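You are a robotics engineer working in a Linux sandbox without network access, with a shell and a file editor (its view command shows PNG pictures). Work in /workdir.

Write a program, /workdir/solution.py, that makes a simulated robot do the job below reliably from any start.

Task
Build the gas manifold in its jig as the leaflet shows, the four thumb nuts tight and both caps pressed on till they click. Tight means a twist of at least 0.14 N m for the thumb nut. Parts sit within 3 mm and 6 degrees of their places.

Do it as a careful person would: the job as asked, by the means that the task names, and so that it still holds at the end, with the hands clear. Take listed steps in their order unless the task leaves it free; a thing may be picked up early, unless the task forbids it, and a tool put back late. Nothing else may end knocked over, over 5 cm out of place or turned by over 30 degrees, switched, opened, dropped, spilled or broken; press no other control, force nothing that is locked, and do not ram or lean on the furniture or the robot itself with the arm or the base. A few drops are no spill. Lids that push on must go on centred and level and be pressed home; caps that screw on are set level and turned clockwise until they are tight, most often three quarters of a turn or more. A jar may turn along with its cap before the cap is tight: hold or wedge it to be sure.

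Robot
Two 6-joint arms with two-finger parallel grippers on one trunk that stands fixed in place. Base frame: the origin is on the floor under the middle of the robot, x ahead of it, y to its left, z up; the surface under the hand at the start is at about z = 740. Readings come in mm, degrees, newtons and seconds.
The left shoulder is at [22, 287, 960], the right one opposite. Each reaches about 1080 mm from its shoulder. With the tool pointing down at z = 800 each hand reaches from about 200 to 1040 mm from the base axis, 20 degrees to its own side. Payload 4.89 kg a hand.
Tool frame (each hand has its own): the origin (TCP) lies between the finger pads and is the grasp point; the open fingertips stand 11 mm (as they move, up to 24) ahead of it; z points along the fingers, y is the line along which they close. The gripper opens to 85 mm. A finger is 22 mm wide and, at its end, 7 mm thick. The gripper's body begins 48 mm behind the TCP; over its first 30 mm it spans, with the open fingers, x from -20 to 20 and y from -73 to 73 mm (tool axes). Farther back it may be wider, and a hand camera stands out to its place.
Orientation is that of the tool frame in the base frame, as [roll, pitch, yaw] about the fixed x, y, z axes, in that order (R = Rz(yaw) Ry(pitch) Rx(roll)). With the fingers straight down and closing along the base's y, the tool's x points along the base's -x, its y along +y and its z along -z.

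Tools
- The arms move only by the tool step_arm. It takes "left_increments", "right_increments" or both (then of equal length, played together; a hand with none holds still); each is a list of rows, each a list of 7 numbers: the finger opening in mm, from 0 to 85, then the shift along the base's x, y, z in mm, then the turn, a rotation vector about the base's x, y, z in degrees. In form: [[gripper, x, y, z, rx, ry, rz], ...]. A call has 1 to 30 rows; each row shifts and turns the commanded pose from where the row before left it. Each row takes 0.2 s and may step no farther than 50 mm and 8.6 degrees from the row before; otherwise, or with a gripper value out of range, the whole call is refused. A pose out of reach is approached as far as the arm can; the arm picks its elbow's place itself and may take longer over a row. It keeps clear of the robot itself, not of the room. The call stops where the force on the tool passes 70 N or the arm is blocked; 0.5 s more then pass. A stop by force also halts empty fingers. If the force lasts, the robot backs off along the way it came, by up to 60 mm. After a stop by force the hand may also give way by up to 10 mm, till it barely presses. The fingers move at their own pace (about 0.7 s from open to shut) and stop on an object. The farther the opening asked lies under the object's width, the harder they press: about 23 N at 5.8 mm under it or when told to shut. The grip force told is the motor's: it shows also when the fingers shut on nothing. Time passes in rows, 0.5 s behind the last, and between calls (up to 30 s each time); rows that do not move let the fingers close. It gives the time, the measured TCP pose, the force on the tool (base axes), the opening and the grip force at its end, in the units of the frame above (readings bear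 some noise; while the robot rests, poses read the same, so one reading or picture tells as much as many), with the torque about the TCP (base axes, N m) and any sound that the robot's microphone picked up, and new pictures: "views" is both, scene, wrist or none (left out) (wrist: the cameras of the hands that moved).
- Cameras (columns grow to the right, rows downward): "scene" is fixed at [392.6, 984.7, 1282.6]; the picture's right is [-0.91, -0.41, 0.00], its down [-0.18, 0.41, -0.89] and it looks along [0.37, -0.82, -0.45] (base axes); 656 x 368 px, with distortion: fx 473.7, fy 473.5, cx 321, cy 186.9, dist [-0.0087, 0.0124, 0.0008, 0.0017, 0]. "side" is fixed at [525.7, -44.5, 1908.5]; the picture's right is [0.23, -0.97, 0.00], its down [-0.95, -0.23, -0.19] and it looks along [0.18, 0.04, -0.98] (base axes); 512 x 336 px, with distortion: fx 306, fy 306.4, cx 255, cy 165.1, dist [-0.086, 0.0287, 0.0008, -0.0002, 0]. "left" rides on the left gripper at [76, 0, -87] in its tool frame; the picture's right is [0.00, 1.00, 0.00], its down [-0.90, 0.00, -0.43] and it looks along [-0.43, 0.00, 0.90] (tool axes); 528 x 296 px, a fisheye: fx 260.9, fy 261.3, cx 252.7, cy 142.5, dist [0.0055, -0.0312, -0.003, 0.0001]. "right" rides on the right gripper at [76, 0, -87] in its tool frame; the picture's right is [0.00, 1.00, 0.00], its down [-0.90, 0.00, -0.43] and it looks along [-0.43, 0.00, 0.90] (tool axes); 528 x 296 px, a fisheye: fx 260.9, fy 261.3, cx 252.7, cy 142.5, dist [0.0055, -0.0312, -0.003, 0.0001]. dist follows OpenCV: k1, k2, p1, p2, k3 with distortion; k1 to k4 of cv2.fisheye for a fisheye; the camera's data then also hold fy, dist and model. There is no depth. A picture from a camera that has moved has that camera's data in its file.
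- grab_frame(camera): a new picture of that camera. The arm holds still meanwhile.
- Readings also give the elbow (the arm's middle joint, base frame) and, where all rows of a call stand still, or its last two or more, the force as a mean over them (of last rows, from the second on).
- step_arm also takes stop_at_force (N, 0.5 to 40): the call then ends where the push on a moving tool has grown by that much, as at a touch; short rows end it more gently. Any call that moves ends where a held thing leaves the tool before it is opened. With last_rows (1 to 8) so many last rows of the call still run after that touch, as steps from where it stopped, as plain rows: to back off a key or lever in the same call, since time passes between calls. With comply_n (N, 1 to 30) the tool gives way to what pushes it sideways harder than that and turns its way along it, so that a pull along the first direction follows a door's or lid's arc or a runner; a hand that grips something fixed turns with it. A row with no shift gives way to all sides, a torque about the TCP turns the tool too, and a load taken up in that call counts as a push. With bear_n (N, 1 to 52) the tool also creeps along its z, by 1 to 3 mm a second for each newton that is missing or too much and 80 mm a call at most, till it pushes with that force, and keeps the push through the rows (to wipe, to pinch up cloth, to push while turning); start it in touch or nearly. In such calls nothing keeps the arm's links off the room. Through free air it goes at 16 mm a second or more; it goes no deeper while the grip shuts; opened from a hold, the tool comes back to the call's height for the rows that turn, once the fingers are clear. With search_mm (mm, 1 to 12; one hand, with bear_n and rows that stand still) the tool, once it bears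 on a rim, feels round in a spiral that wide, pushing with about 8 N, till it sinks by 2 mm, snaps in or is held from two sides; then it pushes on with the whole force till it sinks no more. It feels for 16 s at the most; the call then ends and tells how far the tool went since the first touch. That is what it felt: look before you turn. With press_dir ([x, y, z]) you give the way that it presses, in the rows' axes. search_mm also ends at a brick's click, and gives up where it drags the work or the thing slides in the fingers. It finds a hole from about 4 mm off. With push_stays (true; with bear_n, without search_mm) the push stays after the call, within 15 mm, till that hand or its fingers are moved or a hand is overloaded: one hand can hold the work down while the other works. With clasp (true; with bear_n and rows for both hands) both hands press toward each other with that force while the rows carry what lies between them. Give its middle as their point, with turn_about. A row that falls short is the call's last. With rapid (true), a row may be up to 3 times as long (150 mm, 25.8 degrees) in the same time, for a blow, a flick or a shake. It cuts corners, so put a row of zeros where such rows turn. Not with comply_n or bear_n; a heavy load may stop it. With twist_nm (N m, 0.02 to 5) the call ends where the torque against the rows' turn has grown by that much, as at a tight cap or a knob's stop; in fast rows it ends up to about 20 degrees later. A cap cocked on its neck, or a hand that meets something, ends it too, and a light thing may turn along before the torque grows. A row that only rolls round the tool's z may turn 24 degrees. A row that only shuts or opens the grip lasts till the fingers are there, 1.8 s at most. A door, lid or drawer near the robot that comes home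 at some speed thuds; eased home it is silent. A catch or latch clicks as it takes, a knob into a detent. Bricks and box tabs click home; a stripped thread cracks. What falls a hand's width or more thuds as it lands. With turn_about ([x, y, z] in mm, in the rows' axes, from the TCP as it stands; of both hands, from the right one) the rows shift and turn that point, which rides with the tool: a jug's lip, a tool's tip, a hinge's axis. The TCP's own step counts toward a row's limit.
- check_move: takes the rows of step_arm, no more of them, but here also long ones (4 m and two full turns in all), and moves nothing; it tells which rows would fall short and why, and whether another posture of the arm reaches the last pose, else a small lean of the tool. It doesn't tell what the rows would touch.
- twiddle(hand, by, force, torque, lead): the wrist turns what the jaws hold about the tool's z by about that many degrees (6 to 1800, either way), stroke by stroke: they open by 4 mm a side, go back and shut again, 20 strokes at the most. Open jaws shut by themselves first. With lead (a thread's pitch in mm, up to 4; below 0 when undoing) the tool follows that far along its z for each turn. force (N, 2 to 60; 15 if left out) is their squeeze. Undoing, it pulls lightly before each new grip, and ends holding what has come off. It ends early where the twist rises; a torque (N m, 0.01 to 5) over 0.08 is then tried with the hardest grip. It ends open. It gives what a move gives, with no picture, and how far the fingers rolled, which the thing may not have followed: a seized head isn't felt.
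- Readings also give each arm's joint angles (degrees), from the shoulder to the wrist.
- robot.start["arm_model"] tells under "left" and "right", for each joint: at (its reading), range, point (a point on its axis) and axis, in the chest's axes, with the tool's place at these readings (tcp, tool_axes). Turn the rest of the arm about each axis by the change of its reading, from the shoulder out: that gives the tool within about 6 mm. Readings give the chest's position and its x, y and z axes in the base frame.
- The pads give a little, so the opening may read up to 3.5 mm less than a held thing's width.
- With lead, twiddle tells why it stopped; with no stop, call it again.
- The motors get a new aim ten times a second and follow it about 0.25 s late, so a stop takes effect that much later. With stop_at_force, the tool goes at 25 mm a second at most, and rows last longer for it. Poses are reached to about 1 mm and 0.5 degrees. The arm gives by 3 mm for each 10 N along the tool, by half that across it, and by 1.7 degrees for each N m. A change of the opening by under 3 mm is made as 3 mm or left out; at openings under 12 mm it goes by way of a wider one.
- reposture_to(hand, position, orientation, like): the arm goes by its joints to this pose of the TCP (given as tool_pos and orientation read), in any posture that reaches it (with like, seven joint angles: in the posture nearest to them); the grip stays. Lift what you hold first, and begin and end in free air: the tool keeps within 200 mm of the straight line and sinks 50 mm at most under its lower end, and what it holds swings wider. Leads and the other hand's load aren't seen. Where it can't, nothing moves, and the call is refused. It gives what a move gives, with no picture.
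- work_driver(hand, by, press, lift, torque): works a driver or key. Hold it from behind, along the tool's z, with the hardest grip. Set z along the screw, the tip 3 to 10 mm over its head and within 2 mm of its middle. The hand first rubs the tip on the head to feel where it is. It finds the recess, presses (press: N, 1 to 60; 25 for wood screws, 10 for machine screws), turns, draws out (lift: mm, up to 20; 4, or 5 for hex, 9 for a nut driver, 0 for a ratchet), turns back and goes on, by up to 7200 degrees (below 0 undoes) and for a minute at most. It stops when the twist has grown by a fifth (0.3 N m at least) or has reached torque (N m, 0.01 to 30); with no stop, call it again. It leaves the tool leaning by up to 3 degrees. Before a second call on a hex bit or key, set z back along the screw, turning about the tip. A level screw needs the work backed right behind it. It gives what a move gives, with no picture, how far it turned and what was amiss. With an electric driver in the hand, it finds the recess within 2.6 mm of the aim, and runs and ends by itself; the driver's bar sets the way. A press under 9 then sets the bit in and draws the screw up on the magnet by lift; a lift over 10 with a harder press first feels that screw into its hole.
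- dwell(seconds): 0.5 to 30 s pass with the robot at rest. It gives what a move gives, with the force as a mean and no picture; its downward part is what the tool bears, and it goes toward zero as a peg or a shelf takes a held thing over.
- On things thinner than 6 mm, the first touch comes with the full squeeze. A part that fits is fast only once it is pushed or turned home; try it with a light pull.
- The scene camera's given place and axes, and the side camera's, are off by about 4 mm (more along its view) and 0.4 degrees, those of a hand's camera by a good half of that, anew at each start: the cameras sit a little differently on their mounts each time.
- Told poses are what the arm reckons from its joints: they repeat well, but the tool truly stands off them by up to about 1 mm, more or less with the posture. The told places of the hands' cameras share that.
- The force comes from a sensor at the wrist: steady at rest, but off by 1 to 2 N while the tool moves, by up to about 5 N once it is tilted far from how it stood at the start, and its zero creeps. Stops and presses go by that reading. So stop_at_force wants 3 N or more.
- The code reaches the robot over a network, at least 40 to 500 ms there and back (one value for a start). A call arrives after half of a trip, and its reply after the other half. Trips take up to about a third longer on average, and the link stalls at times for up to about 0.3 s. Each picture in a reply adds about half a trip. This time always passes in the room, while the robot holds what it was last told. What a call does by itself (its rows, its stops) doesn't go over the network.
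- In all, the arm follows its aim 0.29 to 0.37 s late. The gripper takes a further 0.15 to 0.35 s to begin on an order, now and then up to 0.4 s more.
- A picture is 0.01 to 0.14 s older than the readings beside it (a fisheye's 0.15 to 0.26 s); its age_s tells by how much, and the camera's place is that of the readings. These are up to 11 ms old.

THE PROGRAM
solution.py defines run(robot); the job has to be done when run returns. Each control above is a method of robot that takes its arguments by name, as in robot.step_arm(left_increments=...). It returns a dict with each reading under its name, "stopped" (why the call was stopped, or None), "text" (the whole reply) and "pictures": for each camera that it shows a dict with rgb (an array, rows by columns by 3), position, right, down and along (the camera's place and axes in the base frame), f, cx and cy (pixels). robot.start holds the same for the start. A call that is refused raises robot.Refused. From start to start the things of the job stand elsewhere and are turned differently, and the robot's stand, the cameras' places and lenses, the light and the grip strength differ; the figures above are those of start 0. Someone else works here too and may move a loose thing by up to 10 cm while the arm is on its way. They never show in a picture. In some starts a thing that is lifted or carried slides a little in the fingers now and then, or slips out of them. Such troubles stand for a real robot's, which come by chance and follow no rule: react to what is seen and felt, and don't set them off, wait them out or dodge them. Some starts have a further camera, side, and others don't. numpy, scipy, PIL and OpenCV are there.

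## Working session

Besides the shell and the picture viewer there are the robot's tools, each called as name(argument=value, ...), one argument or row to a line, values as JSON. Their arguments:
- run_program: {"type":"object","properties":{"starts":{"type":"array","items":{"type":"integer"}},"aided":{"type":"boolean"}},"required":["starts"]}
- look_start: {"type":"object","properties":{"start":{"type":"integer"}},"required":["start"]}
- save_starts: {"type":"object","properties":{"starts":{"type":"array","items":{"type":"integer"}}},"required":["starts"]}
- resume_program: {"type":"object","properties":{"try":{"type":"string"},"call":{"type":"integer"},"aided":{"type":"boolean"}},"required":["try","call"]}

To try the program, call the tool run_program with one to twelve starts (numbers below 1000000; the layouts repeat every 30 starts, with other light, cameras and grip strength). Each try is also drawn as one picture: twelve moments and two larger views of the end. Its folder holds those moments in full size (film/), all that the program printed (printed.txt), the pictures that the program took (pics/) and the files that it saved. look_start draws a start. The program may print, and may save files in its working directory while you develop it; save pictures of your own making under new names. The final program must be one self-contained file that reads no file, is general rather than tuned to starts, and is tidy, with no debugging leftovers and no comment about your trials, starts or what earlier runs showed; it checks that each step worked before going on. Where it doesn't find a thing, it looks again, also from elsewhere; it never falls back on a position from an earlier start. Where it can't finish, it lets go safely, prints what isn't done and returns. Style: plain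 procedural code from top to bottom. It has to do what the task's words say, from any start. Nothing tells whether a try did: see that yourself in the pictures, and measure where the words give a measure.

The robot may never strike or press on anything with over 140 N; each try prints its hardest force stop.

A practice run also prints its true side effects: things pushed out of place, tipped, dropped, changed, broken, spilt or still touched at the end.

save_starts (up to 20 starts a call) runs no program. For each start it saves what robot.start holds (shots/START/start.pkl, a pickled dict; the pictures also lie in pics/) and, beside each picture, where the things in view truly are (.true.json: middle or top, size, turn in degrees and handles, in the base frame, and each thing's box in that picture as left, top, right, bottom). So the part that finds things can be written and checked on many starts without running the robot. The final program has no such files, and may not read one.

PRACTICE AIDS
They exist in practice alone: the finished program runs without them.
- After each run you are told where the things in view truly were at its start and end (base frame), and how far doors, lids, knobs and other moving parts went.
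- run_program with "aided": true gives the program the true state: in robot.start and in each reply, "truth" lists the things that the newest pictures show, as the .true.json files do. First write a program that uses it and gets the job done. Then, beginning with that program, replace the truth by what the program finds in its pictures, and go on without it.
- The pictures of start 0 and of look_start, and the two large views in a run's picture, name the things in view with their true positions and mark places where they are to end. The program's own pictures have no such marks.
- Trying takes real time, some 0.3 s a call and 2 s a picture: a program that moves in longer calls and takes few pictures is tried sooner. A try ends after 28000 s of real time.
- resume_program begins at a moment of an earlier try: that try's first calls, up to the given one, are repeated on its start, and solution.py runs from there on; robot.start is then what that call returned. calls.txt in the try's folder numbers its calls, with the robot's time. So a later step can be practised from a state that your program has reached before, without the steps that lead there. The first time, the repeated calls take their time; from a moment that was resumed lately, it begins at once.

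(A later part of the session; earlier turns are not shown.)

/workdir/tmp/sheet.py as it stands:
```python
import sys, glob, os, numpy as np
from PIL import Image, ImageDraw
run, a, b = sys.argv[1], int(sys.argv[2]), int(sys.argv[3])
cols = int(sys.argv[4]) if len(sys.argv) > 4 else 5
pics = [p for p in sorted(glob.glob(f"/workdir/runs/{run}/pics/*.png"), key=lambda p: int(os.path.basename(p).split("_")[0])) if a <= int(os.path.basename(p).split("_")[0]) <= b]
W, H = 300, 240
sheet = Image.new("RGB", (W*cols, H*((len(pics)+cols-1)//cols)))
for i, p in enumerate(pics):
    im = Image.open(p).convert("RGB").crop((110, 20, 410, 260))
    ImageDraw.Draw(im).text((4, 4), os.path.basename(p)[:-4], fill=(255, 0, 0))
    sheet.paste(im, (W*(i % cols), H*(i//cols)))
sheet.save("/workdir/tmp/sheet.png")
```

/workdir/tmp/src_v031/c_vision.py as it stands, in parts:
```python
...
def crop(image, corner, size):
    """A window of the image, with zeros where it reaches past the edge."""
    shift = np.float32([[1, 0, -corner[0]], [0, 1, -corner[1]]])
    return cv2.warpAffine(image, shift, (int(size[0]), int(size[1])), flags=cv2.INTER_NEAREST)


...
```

```bash
cd /workdir; ls runs/033_start3001/pics/*.png | xargs -n1 basename | tail -52 | tr '\n' ' '; echo; python tmp/sheet.py 033_start3001 670 880; cp tmp/sheet.png tmp/s1.png; python - <<'E'
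from PIL import Image, ImageDraw
import glob
runs=sorted(glob.glob('/workdir/runs/03[23]_start*'))
sheet=Image.new('RGB',(1500,4*420))
for i,r in enumerate(runs):
    im=Image.open(sorted(glob.glob(r+'/film/*.png'))[-1]).convert('RGB'); w,h=im.size
    im=im.crop((int(w*.25),int(h*.25),int(w*.75),int(h*.75))).resize((750,420),Image.LANCZOS)
    ImageDraw.Draw(im).text((4,4),r[-9:],fill=(255,255,0)); sheet.paste(im,(750*(i%2),420*(i//2)))
sheet.save('/workdir/tmp/s2.png')
E
ls runs/033_start3001; sed -n 625,800p runs/033_start3001/calls.txt | tr '\n' ';' | cut -c1-5000
```

```text
453_left.png 455_left.png 468_left.png 476_left.png 487_left.png 489_left.png 502_left.png 510_left.png 522_right.png 524_right.png 538_right.png 549_left.png 558_right.png 560_right.png 569_right.png 580_right.png 587_right.png 590_right.png 603_right.png 615_left.png 650_left.png 662_right.png 665_right.png 678_right.png 692_left.png 721_left.png 730_right.png 732_right.png 748_right.png 750_right.png 768_left.png 770_left.png 784_left.png 796_left.png 823_left.png 831_right.png 833_right.png 843_right.png 845_right.png 871_left.png 873_left.png 885_left.png 899_right.png 931_right.png 939_left.png 941_left.png 950_left.png 963_left.png 974_left.png 976_left.png 986_left.png 997_right.png 
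calls.txt
film
film.png
pics
printed.txt
solution.py
625 1171.4 s step_arm;626 1172.8 s step_arm;627 1173.9 s step_arm;628 1174.9 s step_arm;629 1176.0 s step_arm;630 1177.0 s step_arm;631 1179.3 s step_arm;632 1180.5 s step_arm;633 1182.2 s step_arm;634 1183.9 s step_arm;635 1188.4 s step_arm;636 1192.3 s step_arm;637 1193.5 s step_arm;638 1193.6 s grab_frame;639 1194.8 s step_arm;640 1195.8 s step_arm;641 1196.9 s step_arm;642 1198.0 s step_arm;643 1199.0 s step_arm;644 1200.1 s step_arm;645 1202.8 s step_arm;646 1204.2 s step_arm;647 1254.5 s twiddle;648 1255.7 s step_arm;649 1306.7 s twiddle;650 1356.8 s twiddle;651 1357.9 s step_arm;652 1358.9 s step_arm;653 1360.0 s step_arm;654 1361.0 s step_arm;655 1374.0 s twiddle;656 1376.0 s step_arm;657 1377.1 s step_arm;658 1378.1 s step_arm;659 1379.2 s step_arm;660 1391.4 s twiddle;661 1392.8 s step_arm;662 1393.7 s step_arm;663 1395.3 s step_arm;664 1397.0 s step_arm;665 1397.1 s grab_frame;666 1398.3 s step_arm;667 1399.5 s step_arm;668 1400.6 s step_arm;669 1402.6 s step_arm;670 1403.9 s step_arm;671 1407.9 s step_arm;672 1411.8 s step_arm;673 1415.4 s step_arm;674 1415.5 s grab_frame;675 1417.3 s step_arm;676 1417.4 s grab_frame;677 1422.3 s step_arm;678 1423.6 s step_arm;679 1425.8 s step_arm;680 1426.9 s step_arm;681 1427.9 s step_arm;682 1429.0 s step_arm;683 1430.0 s step_arm;684 1432.1 s step_arm;685 1433.3 s step_arm;686 1435.0 s step_arm;687 1436.0 s step_arm;688 1437.7 s step_arm;689 1441.5 s step_arm;690 1446.5 s step_arm;691 1446.6 s grab_frame;692 1448.5 s step_arm;693 1448.5 s grab_frame;694 1453.6 s step_arm;695 1454.8 s step_arm;696 1457.1 s step_arm;697 1459.3 s step_arm;698 1460.6 s step_arm;699 1461.9 s step_arm;700 1465.3 s step_arm;701 1466.6 s step_arm;702 1467.6 s step_arm;703 1468.5 s step_arm;704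 1469.5 s step_arm;705 1471.6 s step_arm;706 1472.8 s step_arm;707 1474.5 s step_arm;708 1476.4 s step_arm;709 1480.5 s step_arm;710 1484.1 s step_arm;711 1484.2 s grab_frame;712 1486.0 s step_arm;713 1486.0 s grab_frame;714 1489.6 s step_arm;715 1491.2 s step_arm;716 1493.5 s step_arm;717 1494.5 s step_arm;718 1495.6 s step_arm;719 1496.6 s step_arm;720 1497.7 s step_arm;721 1499.7 s step_arm;722 1501.0 s step_arm;723 1502.3 s step_arm;724 1507.2 s step_arm;725 1508.4 s step_arm;726 1508.4 s grab_frame;727 1509.7 s step_arm;728 1511.1 s step_arm;729 1512.2 s step_arm;730 1513.2 s step_arm;731 1514.3 s step_arm;732 1515.3 s step_arm;733 1518.3 s step_arm;734 1519.7 s step_arm;735 1521.4 s step_arm;736 1524.4 s step_arm;737 1525.5 s step_arm;738 1525.5 s grab_frame;739 1526.7 s step_arm;740 1527.7 s step_arm;741 1530.4 s step_arm;742 1531.6 s step_arm;743 1581.6 s twiddle;744 1582.8 s step_arm;745 1583.9 s step_arm;746 1584.9 s step_arm;747 1586.0 s step_arm;748 1636.2 s twiddle;749 1637.4 s step_arm;750 1688.2 s twiddle;751 1689.7 s step_arm;752 1690.7 s step_arm;753 1691.8 s step_arm;754 1692.8 s step_arm;755 1707.1 s twiddle;756 1709.1 s step_arm;757 1710.3 s step_arm;758 1722.4 s twiddle;759 1724.1 s step_arm;760 1724.9 s step_arm;761 1726.6 s step_arm;762 1728.3 s step_arm;763 1728.3 s grab_frame;764 1729.5 s step_arm;765 1730.8 s step_arm;766 1732.8 s step_arm;767 1734.0 s step_arm;768 1738.3 s step_arm;769 1742.4 s step_arm;770 1745.8 s step_arm;771 1745.9 s grab_frame;772 1747.7 s step_arm;773 1747.7 s grab_frame;774 1752.7 s step_arm;775 1754.0 s step_arm;776 1756.2 s step_arm;777 1758.3 s step_arm;778 1759.5 s step_arm;779 1761.2 s step_arm;780 1762.2 s step_arm;781 1763.9 s step_arm;782 1768.2 s step_arm;783 1768.2 s grab_frame;784 1770.0 s step_arm;785 1770.0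 s grab_frame;786 1774.8 s step_arm;787 1775.9 s step_arm;788 1778.1 s step_arm;789 1779.2 s step_arm;790 1780.2 s step_arm;791 1781.3 s step_arm;792 1782.5 s step_arm;793 1784.8 s step_arm;794 1786.0 s step_arm;795 1787.3 s step_arm;796 1791.8 s step_arm;797 1793.0 s step_arm;798 1794.1 s step_arm;799 1794.9 s step_arm;800 1796.0 s step_arm;
```

View /workdir/tmp/s1.png

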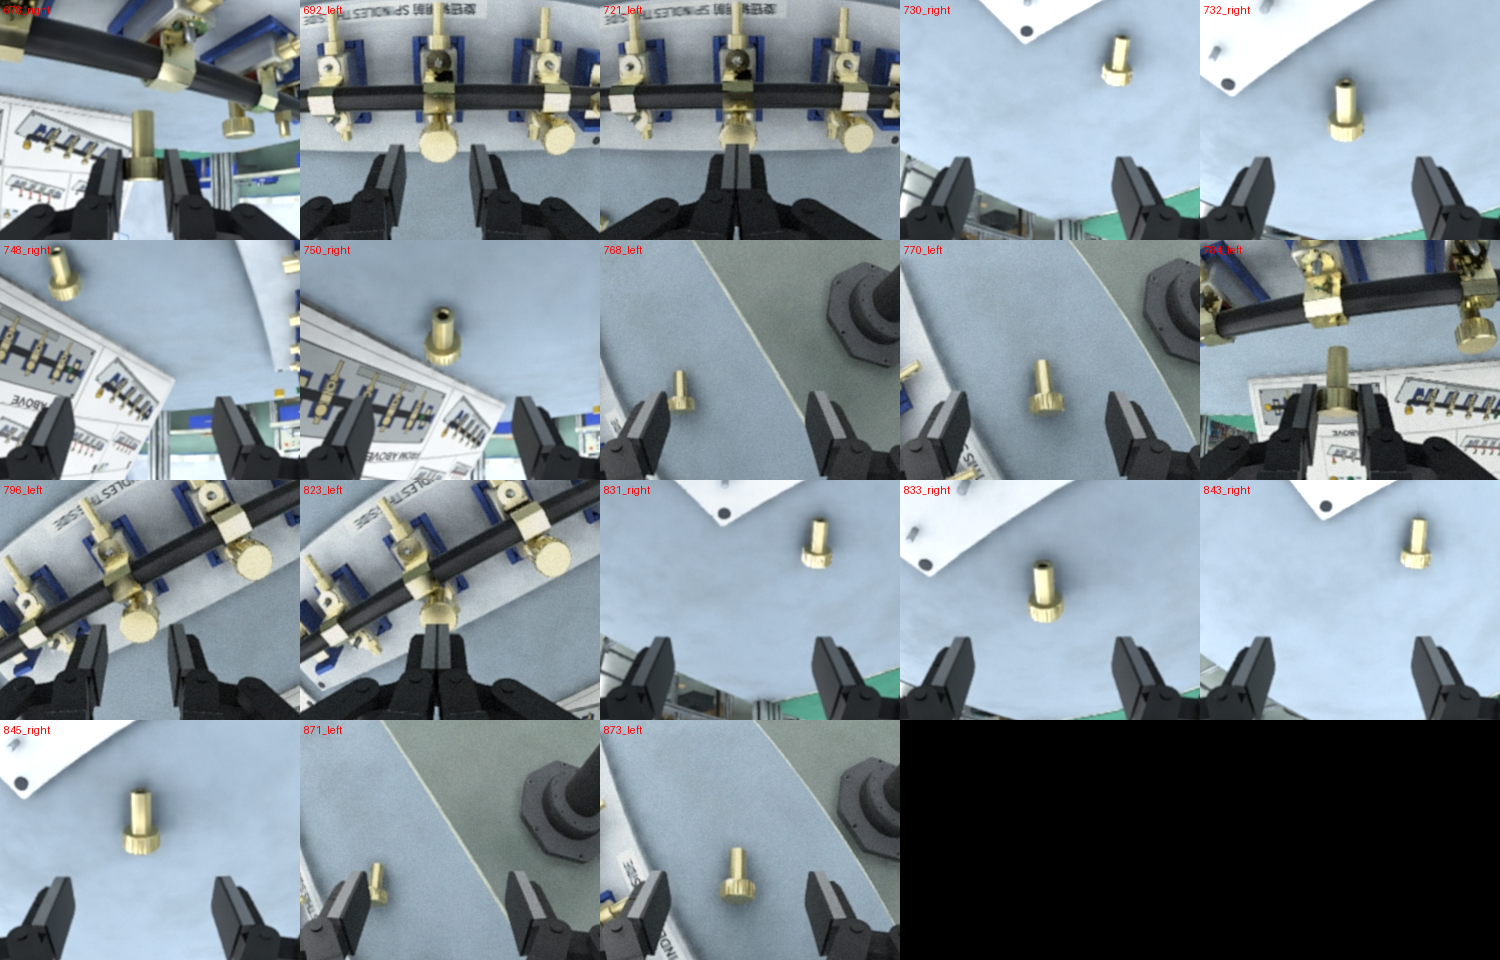

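View /workdir/tmp/s2.png

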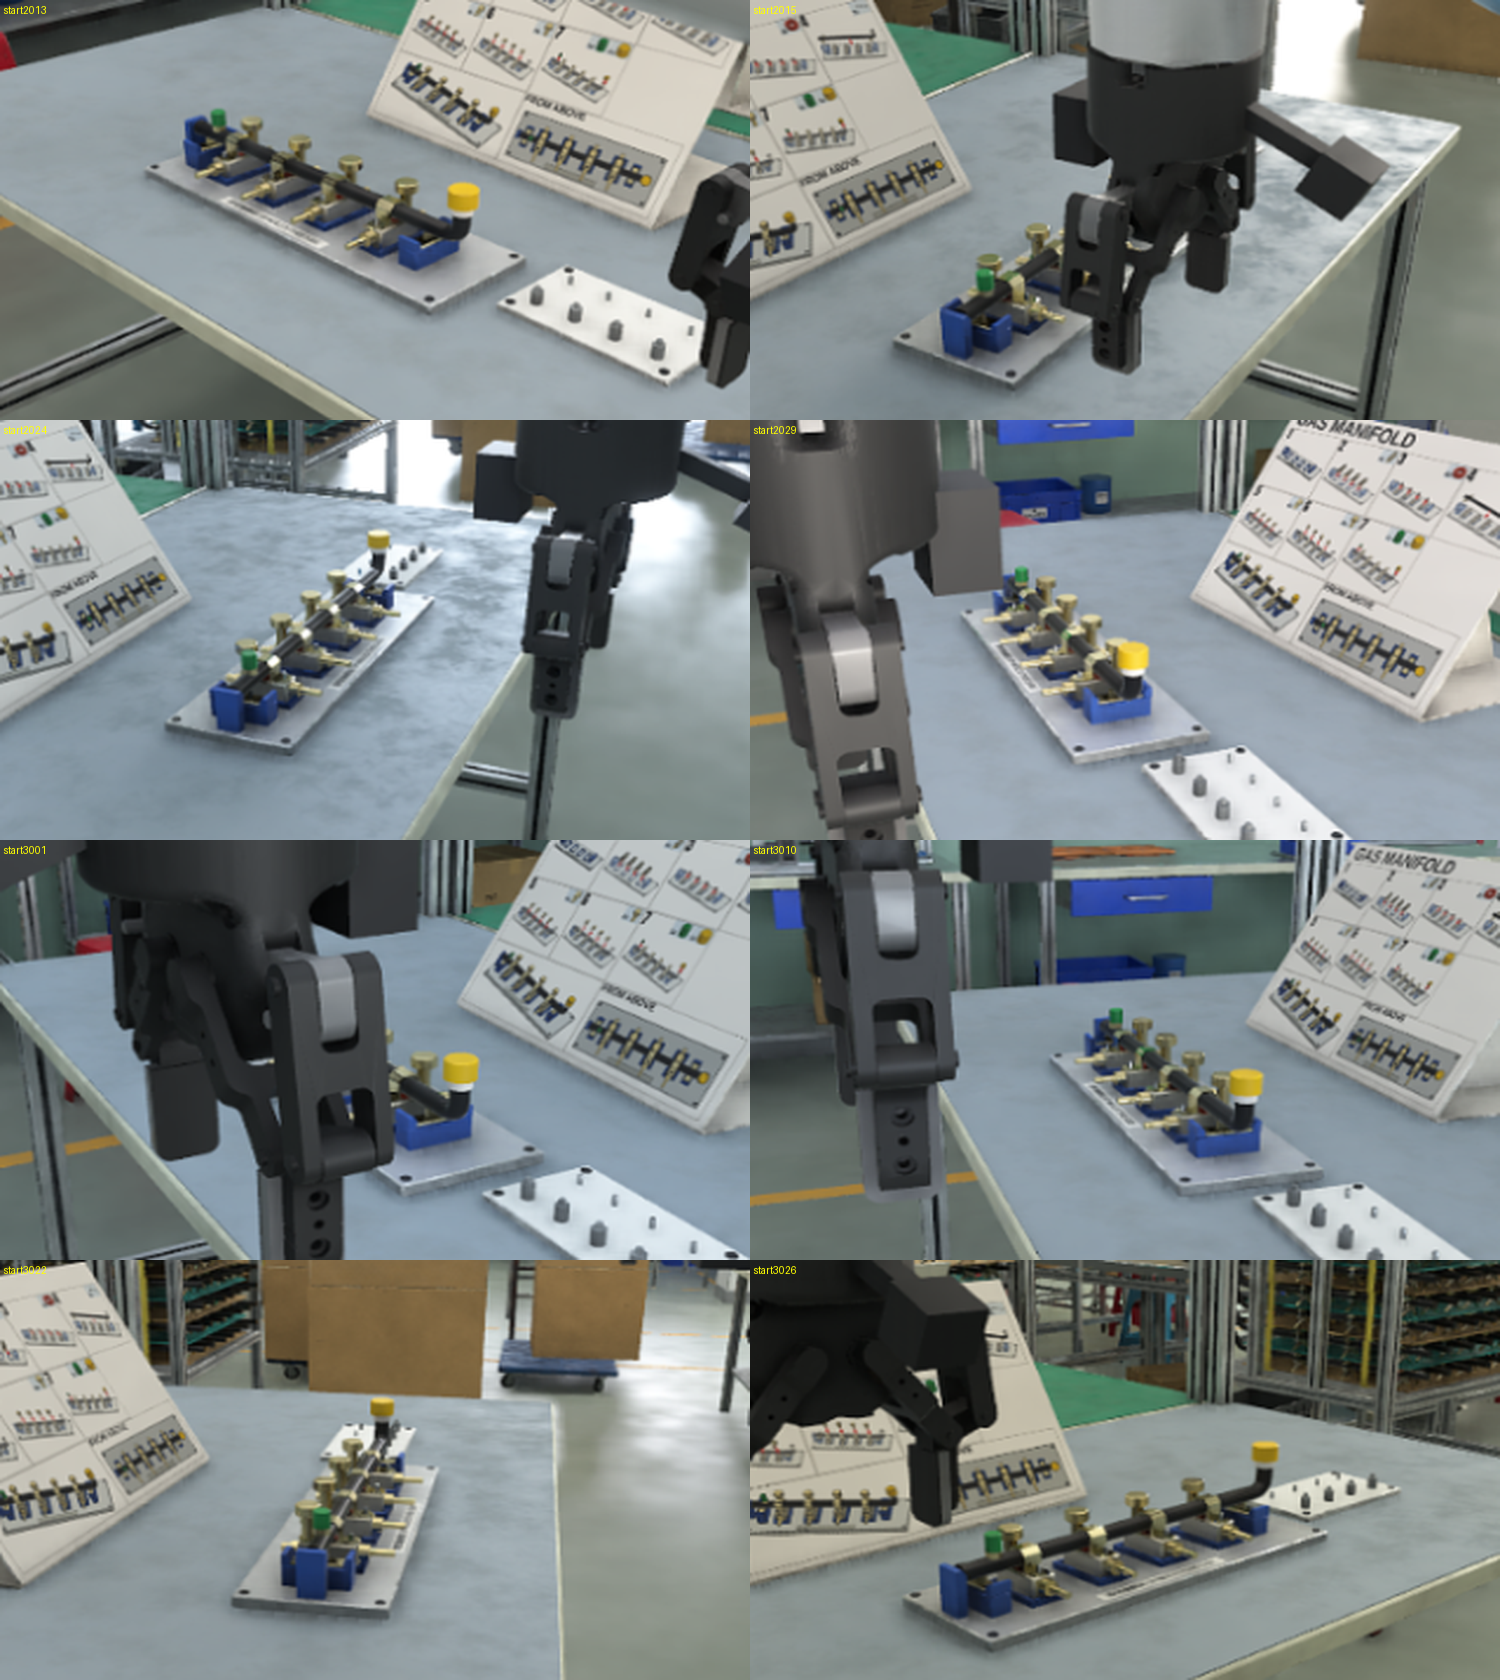

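```bash
cd /workdir; python tmp/sheet.py 033_start3001 931 997; cp tmp/sheet.png tmp/s1.png; cmp solution.py runs/033_start3001/solution.py && cmp solution.py runs/031_start1057/solution.py && echo same; grep -nE "open\(|pickle|truth|imwrite|\.save|np\.load|json|debug|TODO|trial|start [0-9]" solution.py; head -30 solution.py; grep -n "#" solution.py; python -m pyflakes solution.py 2>/dev/null | head; for r in 3010 3022; do ls runs/033_start$r/pics/*.png | xargs -n1 basename | tr '\n' ' '; echo; echo; done
```

```text
same
"""Builds the gas manifold in its jig.

The hand cameras survey the table and are calibrated on the jig. Then, in the leaflet's
order, each part is found, looked at from close by, gripped, felt into its seat and checked.
Lengths are in mm, angles in degrees, and poses are 4 x 4 matrices in the base frame.
"""
import functools
import itertools
import math
import re

import cv2
import numpy as np
from scipy import ndimage
from scipy.spatial.transform import Rotation

X, Y, UP = np.eye(3)
TABLE = 740.0
world = {}


# ---------------------------------------------------------------- poses

def turn(vector):
    """Rotation matrix of a rotation vector in degrees."""
    return cv2.Rodrigues(np.radians(np.asarray(vector, float)))[0]


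def turn_vector(matrix):
    return Rotation.from_matrix(matrix).as_rotvec(degrees=True)
22:# ---------------------------------------------------------------- poses
84:# ---------------------------------------------------------------- shapes
163:# ---------------------------------------------------------------- the things of the job
382:# ---------------------------------------------------------------- pictures
658:# ---------------------------------------------------------------- the table seen from above
778:# ---------------------------------------------------------------- finding parts
1010:# ---------------------------------------------------------------- moving the arms
1217:# ---------------------------------------------------------------- choosing grips
1448:# ---------------------------------------------------------------- keeping track of the parts
1583:# ---------------------------------------------------------------- handling the parts
000_left.png 000_right.png 000_scene.png 000_side.png 004_left.png 006_left.png 009_left.png 011_left.png 014_left.png 016_left.png 020_right.png 023_right.png 025_right.png 028_right.png 030_right.png 033_right.png 036_right.png 039_right.png 042_right.png 044_right.png 047_right.png 051_left.png 054_left.png 057_left.png 059_left.png 062_left.png 065_left.png 067_left.png 078_left.png 091_left.png 093_left.png 1009_right.png 106_left.png 108_left.png 123_left.png 135_left.png 137_left.png 149_left.png 152_left.png 162_left.png 170_left.png 172_left.png 181_left.png 183_left.png 195_left.png 198_left.png 200_left.png 204_left.png 206_left.png 220_left.png 232_left.png 234_left.png 246_left.png 248_left.png 260_left.png 268_left.png 270_left.png 283_right.png 285_right.png 295_right.png 302_right.png 307_left.png 317_right.png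 320_right.png 329_right.png 342_right.png 346_left.png 359_right.png 361_right.png 375_right.png 386_right.png 388_right.png 397_left.png 399_left.png 401_left.png 414_left.png 428_left.png 437_left.png 448_left.png 450_left.png 460_left.png 468_left.png 476_left.png 478_left.png 492_left.png 503_left.png 516_right.png 518_right.png 528_right.png 543_left.png 555_right.png 557_right.png 572_right.png 574_right.png 576_right.png 578_right.png 580_right.png 605_right.png 607_right.png 619_right.png 631_right.png 642_right.png 644_right.png 656_right.png 666_left.png 694_left.png 706_right.png 708_right.png 719_right.png 733_left.png 772_left.png 783_right.png 785_right.png 799_right.png 813_left.png 845_left.png 853_right.png 855_right.png 876_right.png 878_right.png 891_right.png 903_right.png 934_right.png 946_left.png 948_left.png 961_left.png 974_left.png 983_right.png 985_right.png 996_right.png 

000_left.png 000_right.png 000_scene.png 000_side.png 003_left.png 006_left.png 008_left.png 011_left.png 013_left.png 016_left.png 020_right.png 022_right.png 025_right.png 027_right.png 030_right.png 032_right.png 035_right.png 038_right.png 041_right.png 043_right.png 046_right.png 050_left.png 053_left.png 056_left.png 058_left.png 061_left.png 064_left.png 066_left.png 082_left.png 091_left.png 093_left.png 106_left.png 109_left.png 119_left.png 127_left.png 130_left.png 138_left.png 140_left.png 151_left.png 162_left.png 164_left.png 172_left.png 174_left.png 200_right.png 202_right.png 212_right.png 221_right.png 223_right.png 235_right.png 237_right.png 247_right.png 255_right.png 259_left.png 272_right.png 274_right.png 284_right.png 296_right.png 300_left.png 311_right.png 313_right.png 327_right.png 336_right.png 338_right.png 345_right.png 348_right.png 359_right.png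 371_right.png 373_right.png 385_left.png 388_left.png 390_left.png 403_left.png 418_left.png 430_left.png 441_left.png 443_left.png 452_left.png 464_left.png 473_left.png 475_left.png 489_left.png 496_left.png 505_right.png 507_right.png 521_right.png 528_right.png 541_right.png 544_right.png 556_right.png 568_right.png 576_left.png 578_left.png 595_right.png 597_right.png 599_right.png 601_right.png 603_right.png 612_right.png 624_left.png 653_left.png 664_right.png 666_right.png 676_right.png 686_left.png 720_left.png 732_right.png 734_right.png 748_right.png 756_right.png 792_right.png 803_right.png 805_right.png 826_right.png 828_right.png 840_right.png 849_right.png 879_right.png 891_left.png 893_left.png 903_left.png 911_left.png 918_left.png 920_left.png 932_left.png 943_right.png 
```

View /workdir/tmp/s1.png

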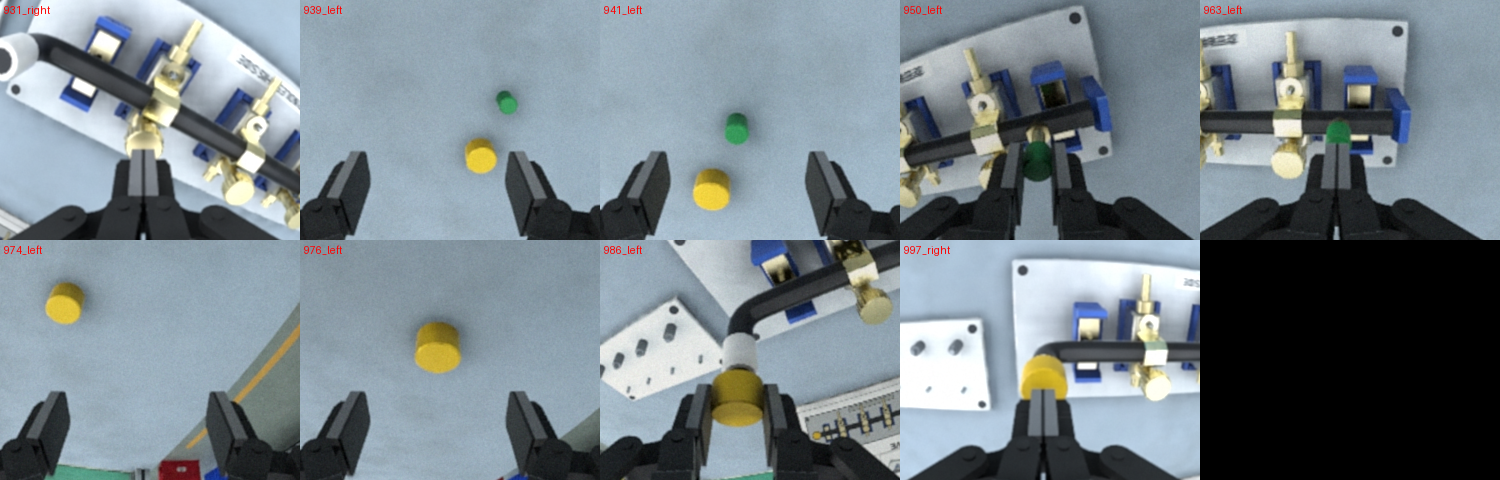

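run_program(
  starts=[4024,4003,4008,4017],
)

```text
start 4024: the program ran to its end; ended at 2169 s after 881 calls; force stops 0; side effects: none; picture: runs/034_start4024/film.png
truly, at the start (base frame, mm): manifold pipe middle [930.0, 99.0, 773.0], turned -90.0 degrees; stud valve middle [748.0, 535.0, 760.0], turned 132.0 degrees; pipe saddle middle [990.0, -76.0, 752.0], turned -1.0 degrees; stud valve middle [781.0, 380.0, 760.0], turned 92.0 degrees; pipe saddle middle [727.0, -255.0, 752.0], turned -38.0 degrees; stud valve middle [709.0, 129.0, 760.0], turned 108.0 degrees; pipe saddle middle [659.0, -170.0, 752.0], turned -179.0 degrees; stud valve middle [770.0, 436.0, 760.0], turned -100.0 degrees; pipe saddle middle [904.0, -231.0, 752.0], turned -3.0 degrees; thumb nut middle [667.0, -270.0, 749.0], turned 86.0 degrees; thumb nut middle [764.0, -348.0, 749.0], turned -80.0 degrees; thumb nut middle [937.0, -377.0, 749.0], turned -102.0 degrees; thumb nut middle [693.0, 63.0, 749.0], turned -136.0 degrees; inlet dust cap middle [966.0, 498.0, 749.0], turned 95.0 degrees; test point cap middle [991.0, 232.0, 748.0], turned 142.0 degrees
truly, at the end (base frame, mm): manifold pipe middle [805.0, 98.0, 807.0], turned -90.0 degrees; stud valve middle [797.0, 75.0, 772.0], turned -89.0 degrees; pipe saddle middle [805.0, -1.0, 790.0], turned 92.0 degrees; stud valve middle [798.0, 0.0, 772.0], turned -89.0 degrees; pipe saddle middle [805.0, 149.0, 790.0], turned -89.0 degrees; stud valve middle [797.0, 225.0, 772.0], turned -89.0 degrees; spigot seal middle [805.0, 150.0, 780.0], turned -164.0 degrees; pipe saddle middle [805.0, 224.0, 790.0], turned -89.0 degrees; stud valve middle [797.0, 150.0, 772.0], turned -89.0 degrees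; pipe saddle middle [805.0, 75.0, 790.0], turned -89.0 degrees; thumb nut middle [824.0, 225.0, 797.0], turned 47.0 degrees; thumb nut middle [824.0, 150.0, 797.0], turned -154.0 degrees; thumb nut middle [825.0, 0.0, 797.0], turned 149.0 degrees; thumb nut middle [824.0, 75.0, 797.0], turned 171.0 degrees; inlet dust cap middle [805.0, -85.0, 836.0], turned 49.0 degrees; test point cap middle [805.0, 257.0, 813.0], turned 143.0 degrees
valve at 112 mm: done
valve at 38 mm: done
valve at -38 mm: done
valve at -112 mm: done
seal at 112 mm: done
seal at 38 mm: done
seal at -38 mm: done
seal at -112 mm: done
pipe at 0 mm: done
saddle at 112 mm: done
saddle at 38 mm: done
saddle at -38 mm: done
saddle at -112 mm: done
nut at 112 mm: done
nut at 38 mm: done
nut at -38 mm: done
nut at -112 mm: done
test point cap at 146 mm: done
inlet cap at -197 mm: done
The manifold is built.

start 4003: the program ran to its end; ended at 2233 s after 886 calls; force stops 0; side effects: none; picture: runs/034_start4003/film.png
truly, at the start (base frame, mm): manifold pipe middle [948.0, 94.0, 773.0], turned -91.0 degrees; stud valve middle [721.0, 452.0, 760.0], turned -150.0 degrees; pipe saddle middle [672.0, 76.0, 752.0], turned 32.0 degrees; stud valve middle [847.0, 377.0, 760.0], turned 48.0 degrees; pipe saddle middle [694.0, -132.0, 752.0], turned -108.0 degrees; stud valve middle [769.0, 568.0, 760.0], turned 125.0 degrees; pipe saddle middle [653.0, -27.0, 752.0], turned 141.0 degrees; stud valve middle [677.0, 200.0, 760.0], turned 20.0 degrees; pipe saddle middle [661.0, -216.0, 752.0], turned 149.0 degrees; thumb nut middle [942.0, -145.0, 749.0], turned -72.0 degrees; thumb nut middle [909.0, -204.0, 757.0], turned 2.0 degrees; thumb nut middle [750.0, -360.0, 749.0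], turned -105.0 degrees; thumb nut middle [693.0, -302.0, 749.0], turned 129.0 degrees; inlet dust cap middle [992.0, 472.0, 749.0], turned 25.0 degrees; test point cap middle [1072.0, 348.0, 748.0], turned 71.0 degrees
truly, at the end (base frame, mm): manifold pipe middle [805.0, 99.0, 807.0], turned -90.0 degrees; stud valve middle [797.0, 225.0, 772.0], turned -89.0 degrees; pipe saddle middle [805.0, 150.0, 790.0], turned 91.0 degrees; stud valve middle [798.0, 75.0, 772.0], turned -89.0 degrees; pipe saddle middle [805.0, 224.0, 790.0], turned -90.0 degrees; stud valve middle [798.0, 0.0, 772.0], turned -89.0 degrees; pipe saddle middle [805.0, 75.0, 790.0], turned 92.0 degrees; stud valve middle [797.0, 150.0, 772.0], turned -89.0 degrees; spigot seal middle [805.0, 149.0, 780.0], turned -74.0 degrees; pipe saddle middle [805.0, 0.0, 790.0], turned 91.0 degrees; thumb nut middle [824.0, 150.0, 797.0], turned -156.0 degrees; thumb nut middle [825.0, 0.0, 797.0], turned -56.0 degrees; thumb nut middle [825.0, 75.0, 797.0], turned -141.0 degrees; thumb nut middle [824.0, 225.0, 797.0], turned -177.0 degrees; inlet dust cap middle [806.0, -84.0, 836.0], turned -22.0 degrees; test point cap middle [805.0, 257.0, 813.0], turned 71.0 degrees
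valve at 112 mm: done
valve at 38 mm: done
valve at -38 mm: done
valve at -112 mm: done
seal at 112 mm: done
seal at 38 mm: done
seal at -38 mm: done
seal at -112 mm: done
pipe at 0 mm: done
saddle at 112 mm: done
saddle at 38 mm: done
saddle at -38 mm: done
saddle at -112 mm: done
nut at 112 mm: done
nut at 38 mm: done
nut at -38 mm: done
nut at -112 mm: done
test point cap at 146 mm: done
inlet cap at -197 mm: done
The manifold is built.

start 4008: the program ran to its end; ended at 2140 s after 857 calls; force stops 0; side effects: none; picture: runs/034_start4008/film.png
truly, at the start (base frame, mm): manifold pipe middle [939.0, 15.0, 773.0], turned -91.0 degrees; stud valve middle [908.0, 254.0, 760.0], turned -81.0 degrees; spigot seal middle [814.0, -265.0, 764.0], turned -90.0 degrees; pipe saddle middle [706.0, -264.0, 752.0], turned -68.0 degrees; stud valve middle [730.0, 325.0, 760.0], turned -41.0 degrees; spigot seal middle [814.0, -305.0, 764.0], turned -90.0 degrees; pipe saddle middle [1002.0, -402.0, 752.0], turned -73.0 degrees; stud valve middle [912.0, 441.0, 760.0], turned 88.0 degrees; spigot seal middle [814.0, -345.0, 764.0], turned -90.0 degrees; pipe saddle middle [883.0, -483.0, 752.0], turned -116.0 degrees; stud valve middle [676.0, 66.0, 760.0], turned 56.0 degrees; spigot seal middle [814.0, -385.0, 764.0], turned -90.0 degrees; pipe saddle middle [657.0, -325.0, 752.0], turned 132.0 degrees; thumb nut middle [693.0, -95.0, 749.0], turned -155.0 degrees; thumb nut middle [720.0, -197.0, 751.0], turned 108.0 degrees; thumb nut middle [689.0, -465.0, 749.0], turned -156.0 degrees
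truly, at the end (base frame, mm): manifold pipe middle [805.0, -2.0, 807.0], turned -90.0 degrees; stud valve middle [797.0, 125.0, 772.0], turned -89.0 degrees; pipe saddle middle [805.0, 50.0, 790.0], turned -88.0 degrees; stud valve middle [798.0, 50.0, 772.0], turned -89.0 degrees; pipe saddle middle [805.0, -100.0, 790.0], turned -89.0 degrees; stud valve middle [797.0, -100.0, 772.0], turned -89.0 degrees; pipe saddle middle [805.0, 125.0, 790.0], turned -89.0 degrees; stud valve middle [797.0, -25.0, 772.0], turned -89.0 degrees; pipe saddle middle [805.0, -26.0, 790.0], turned 91.0 degrees; thumb nut middle [825.0, 50.0, 797.0], turned 148.0 degrees; thumb nut middle [824.0, -100.0, 797.0], turned -93.0 degrees; thumb nut middle [824.0, -25.0, 797.0], turned 139.0 degrees; thumb nut middle [824.0, 125.0, 797.0], turned 154.0 degrees; inlet dust cap middle [805.0, -185.0, 836.0], turned 1.0 degrees; test point cap middle [805.0, 157.0, 813.0], turned -104.0 degrees
valve at 112 mm: done
valve at 38 mm: done
valve at -38 mm: done
valve at -112 mm: done
seal at 112 mm: done
seal at 38 mm: done
seal at -38 mm: done
seal at -112 mm: done
pipe at 0 mm: done
saddle at 112 mm: done
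saddle at 38 mm: done
saddle at -38 mm: done
saddle at -112 mm: done
nut at 112 mm: done
nut at 38 mm: done
nut at -38 mm: done
nut at -112 mm: done
test point cap at 146 mm: done
inlet cap at -197 mm: done
The manifold is built.

start 4017: the program ran to its end; ended at 2400 s after 1101 calls; force stops 0; side effects: none; picture: runs/034_start4017/film.png
truly, at the start (base frame, mm): manifold pipe middle [938.0, 91.0, 773.0], turned -90.0 degrees; stud valve middle [687.0, 397.0, 760.0], turned -73.0 degrees; spigot seal middle [814.0, -165.0, 764.0], turned -90.0 degrees; pipe saddle middle [1056.0, -106.0, 752.0], turned 57.0 degrees; stud valve middle [841.0, 414.0, 760.0], turned 162.0 degrees; spigot seal middle [814.0, -205.0, 764.0], turned -90.0 degrees; pipe saddle middle [698.0, -218.0, 752.0], turned -22.0 degrees; stud valve middle [725.0, 549.0, 760.0], turned 112.0 degrees; spigot seal middle [814.0, -245.0, 764.0], turned -90.0 degrees; pipe saddle middle [953.0, -178.0, 752.0], turned -171.0 degrees; stud valve middle [1018.0, 440.0, 760.0], turned -85.0 degrees; spigot seal middle [814.0, -285.0, 764.0], turned -90.0 degrees; pipe saddle middle [766.0, -385.0, 752.0], turned -3.0 degrees; thumb nut middle [912.0, -203.0, 757.0], turned -125.0 degrees; thumb nut middle [651.0, 22.0, 749.0], turned -165.0 degrees; thumb nut middle [701.0, -361.0, 749.0], turned -155.0 degrees
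truly, at the end (base frame, mm): manifold pipe middle [805.0, 98.0, 807.0], turned -90.0 degrees; stud valve middle [797.0, 225.0, 772.0], turned -89.0 degrees; spigot seal middle [805.0, 225.0, 780.0], turned -36.0 degrees; pipe saddle middle [805.0, -1.0, 790.0], turned -89.0 degrees; stud valve middle [797.0, 150.0, 772.0], turned -89.0 degrees; pipe saddle middle [804.0, 225.0, 790.0], turned 91.0 degrees; stud valve middle [798.0, 0.0, 772.0], turned -89.0 degrees; pipe saddle middle [805.0, 74.0, 790.0], turned -89.0 degrees; stud valve middle [798.0, 75.0, 772.0], turned -89.0 degrees; spigot seal middle [805.0, 150.0, 780.0], turned -50.0 degrees; pipe saddle middle [804.0, 149.0, 790.0], turned 91.0 degrees; thumb nut middle [825.0, 0.0, 797.0], turned -121.0 degrees; thumb nut middle [824.0, 150.0, 797.0], turned 162.0 degrees; thumb nut middle [825.0, 75.0, 797.0], turned -10.0 degrees; thumb nut middle [824.0, 225.0, 797.0], turned 178.0 degrees; inlet dust cap middle [805.0, -85.0, 836.0], turned 123.0 degrees
valve at 112 mm: done
valve at 38 mm: done
valve at -38 mm: done
valve at -112 mm: done
seal at 112 mm: done
seal at 38 mm: done
seal at -38 mm: done
seal at -112 mm: done
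the pipe slipped out of the fingers
pipe at 0 mm: done
saddle at 112 mm: done
saddle at 38 mm: done
saddle at -38 mm: done
saddle at -112 mm: done
nut at 112 mm: done
nut at 38 mm: done
nut at -38 mm: done
the nut slipped out of the fingers
nut at -112 mm: done
test point cap at 146 mm: done
inlet cap at -197 mm: done
The manifold is built.
```

```bash
cd /workdir; ls runs/034_start4017/pics/*.png | xargs -n1 basename | sort -n | tr '\n' ' '; python - <<'E'
from PIL import Image, ImageDraw
import glob
runs=sorted(glob.glob('/workdir/runs/034_start*'))
sheet=Image.new('RGB',(1500,2*420))
for i,r in enumerate(runs):
    im=Image.open(sorted(glob.glob(r+'/film/*.png'))[-1]).convert('RGB'); w,h=im.size
    im=im.crop((int(w*.25),int(h*.25),int(w*.75),int(h*.75))).resize((750,420),Image.LANCZOS)
    ImageDraw.Draw(im).text((4,4),r[-9:],fill=(255,255,0)); sheet.paste(im,(750*(i%2),420*(i//2)))
sheet.save('/workdir/tmp/s2.png')
E
python tmp/sheet.py 034_start4017 370 600 6
```

```text
000_left.png 000_right.png 000_scene.png 000_side.png 003_left.png 006_left.png 008_left.png 010_left.png 013_left.png 015_left.png 019_right.png 022_right.png 024_right.png 026_right.png 029_right.png 031_right.png 034_right.png 036_right.png 039_right.png 041_right.png 044_right.png 048_left.png 050_left.png 053_left.png 055_left.png 058_left.png 061_left.png 063_left.png 079_left.png 092_left.png 094_left.png 107_left.png 109_left.png 124_left.png 135_left.png 137_left.png 149_left.png 152_left.png 162_left.png 174_left.png 176_left.png 186_left.png 188_left.png 198_left.png 205_left.png 210_left.png 222_left.png 224_left.png 238_left.png 250_left.png 252_left.png 261_right.png 264_right.png 273_right.png 285_right.png 289_left.png 299_right.png 301_right.png 315_right.png 324_right.png 326_right.png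 337_right.png 339_right.png 351_right.png 363_right.png 365_right.png 377_left.png 379_left.png 382_left.png 392_left.png 394_left.png 396_left.png 398_left.png 401_left.png 403_left.png 406_right.png 408_right.png 410_right.png 412_right.png 414_right.png 416_right.png 421_left.png 423_left.png 435_left.png 437_left.png 450_left.png 452_left.png 460_left.png 462_left.png 470_left.png 472_left.png 480_left.png 482_left.png 493_left.png 495_left.png 507_left.png 509_left.png 520_left.png 522_left.png 525_left.png 547_left.png 551_left.png 555_left.png 577_left.png 580_left.png 584_left.png 597_left.png 612_left.png 620_left.png 631_left.png 633_left.png 645_left.png 652_left.png 664_right.png 666_right.png 680_right.png 694_left.png 702_right.png 704_right.png 718_right.png 729_right.png 741_right.png 743_right.png 770_left.png 772_left.png 786_left.png 795_left.png 807_right.png 809_right.png 822_right.png 836_left.png 869_left.png 880_left.png 882_left.png 896_left.png 907_left.png 935_left.png 946_left.png 948_left.png 957_left.png 971_left.png 1009_left.png 1021_right.png 1023_right.png 1034_right.png 1036_right.png 1038_right.png 1040_right.png 1042_right.png 1053_right.png 1062_right.png 1089_right.png 1098_left.png 1100_left.png 1113_left.png 1121_left.png 1130_left.png 1132_left.png 1146_left.png 1157_right.png 
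```

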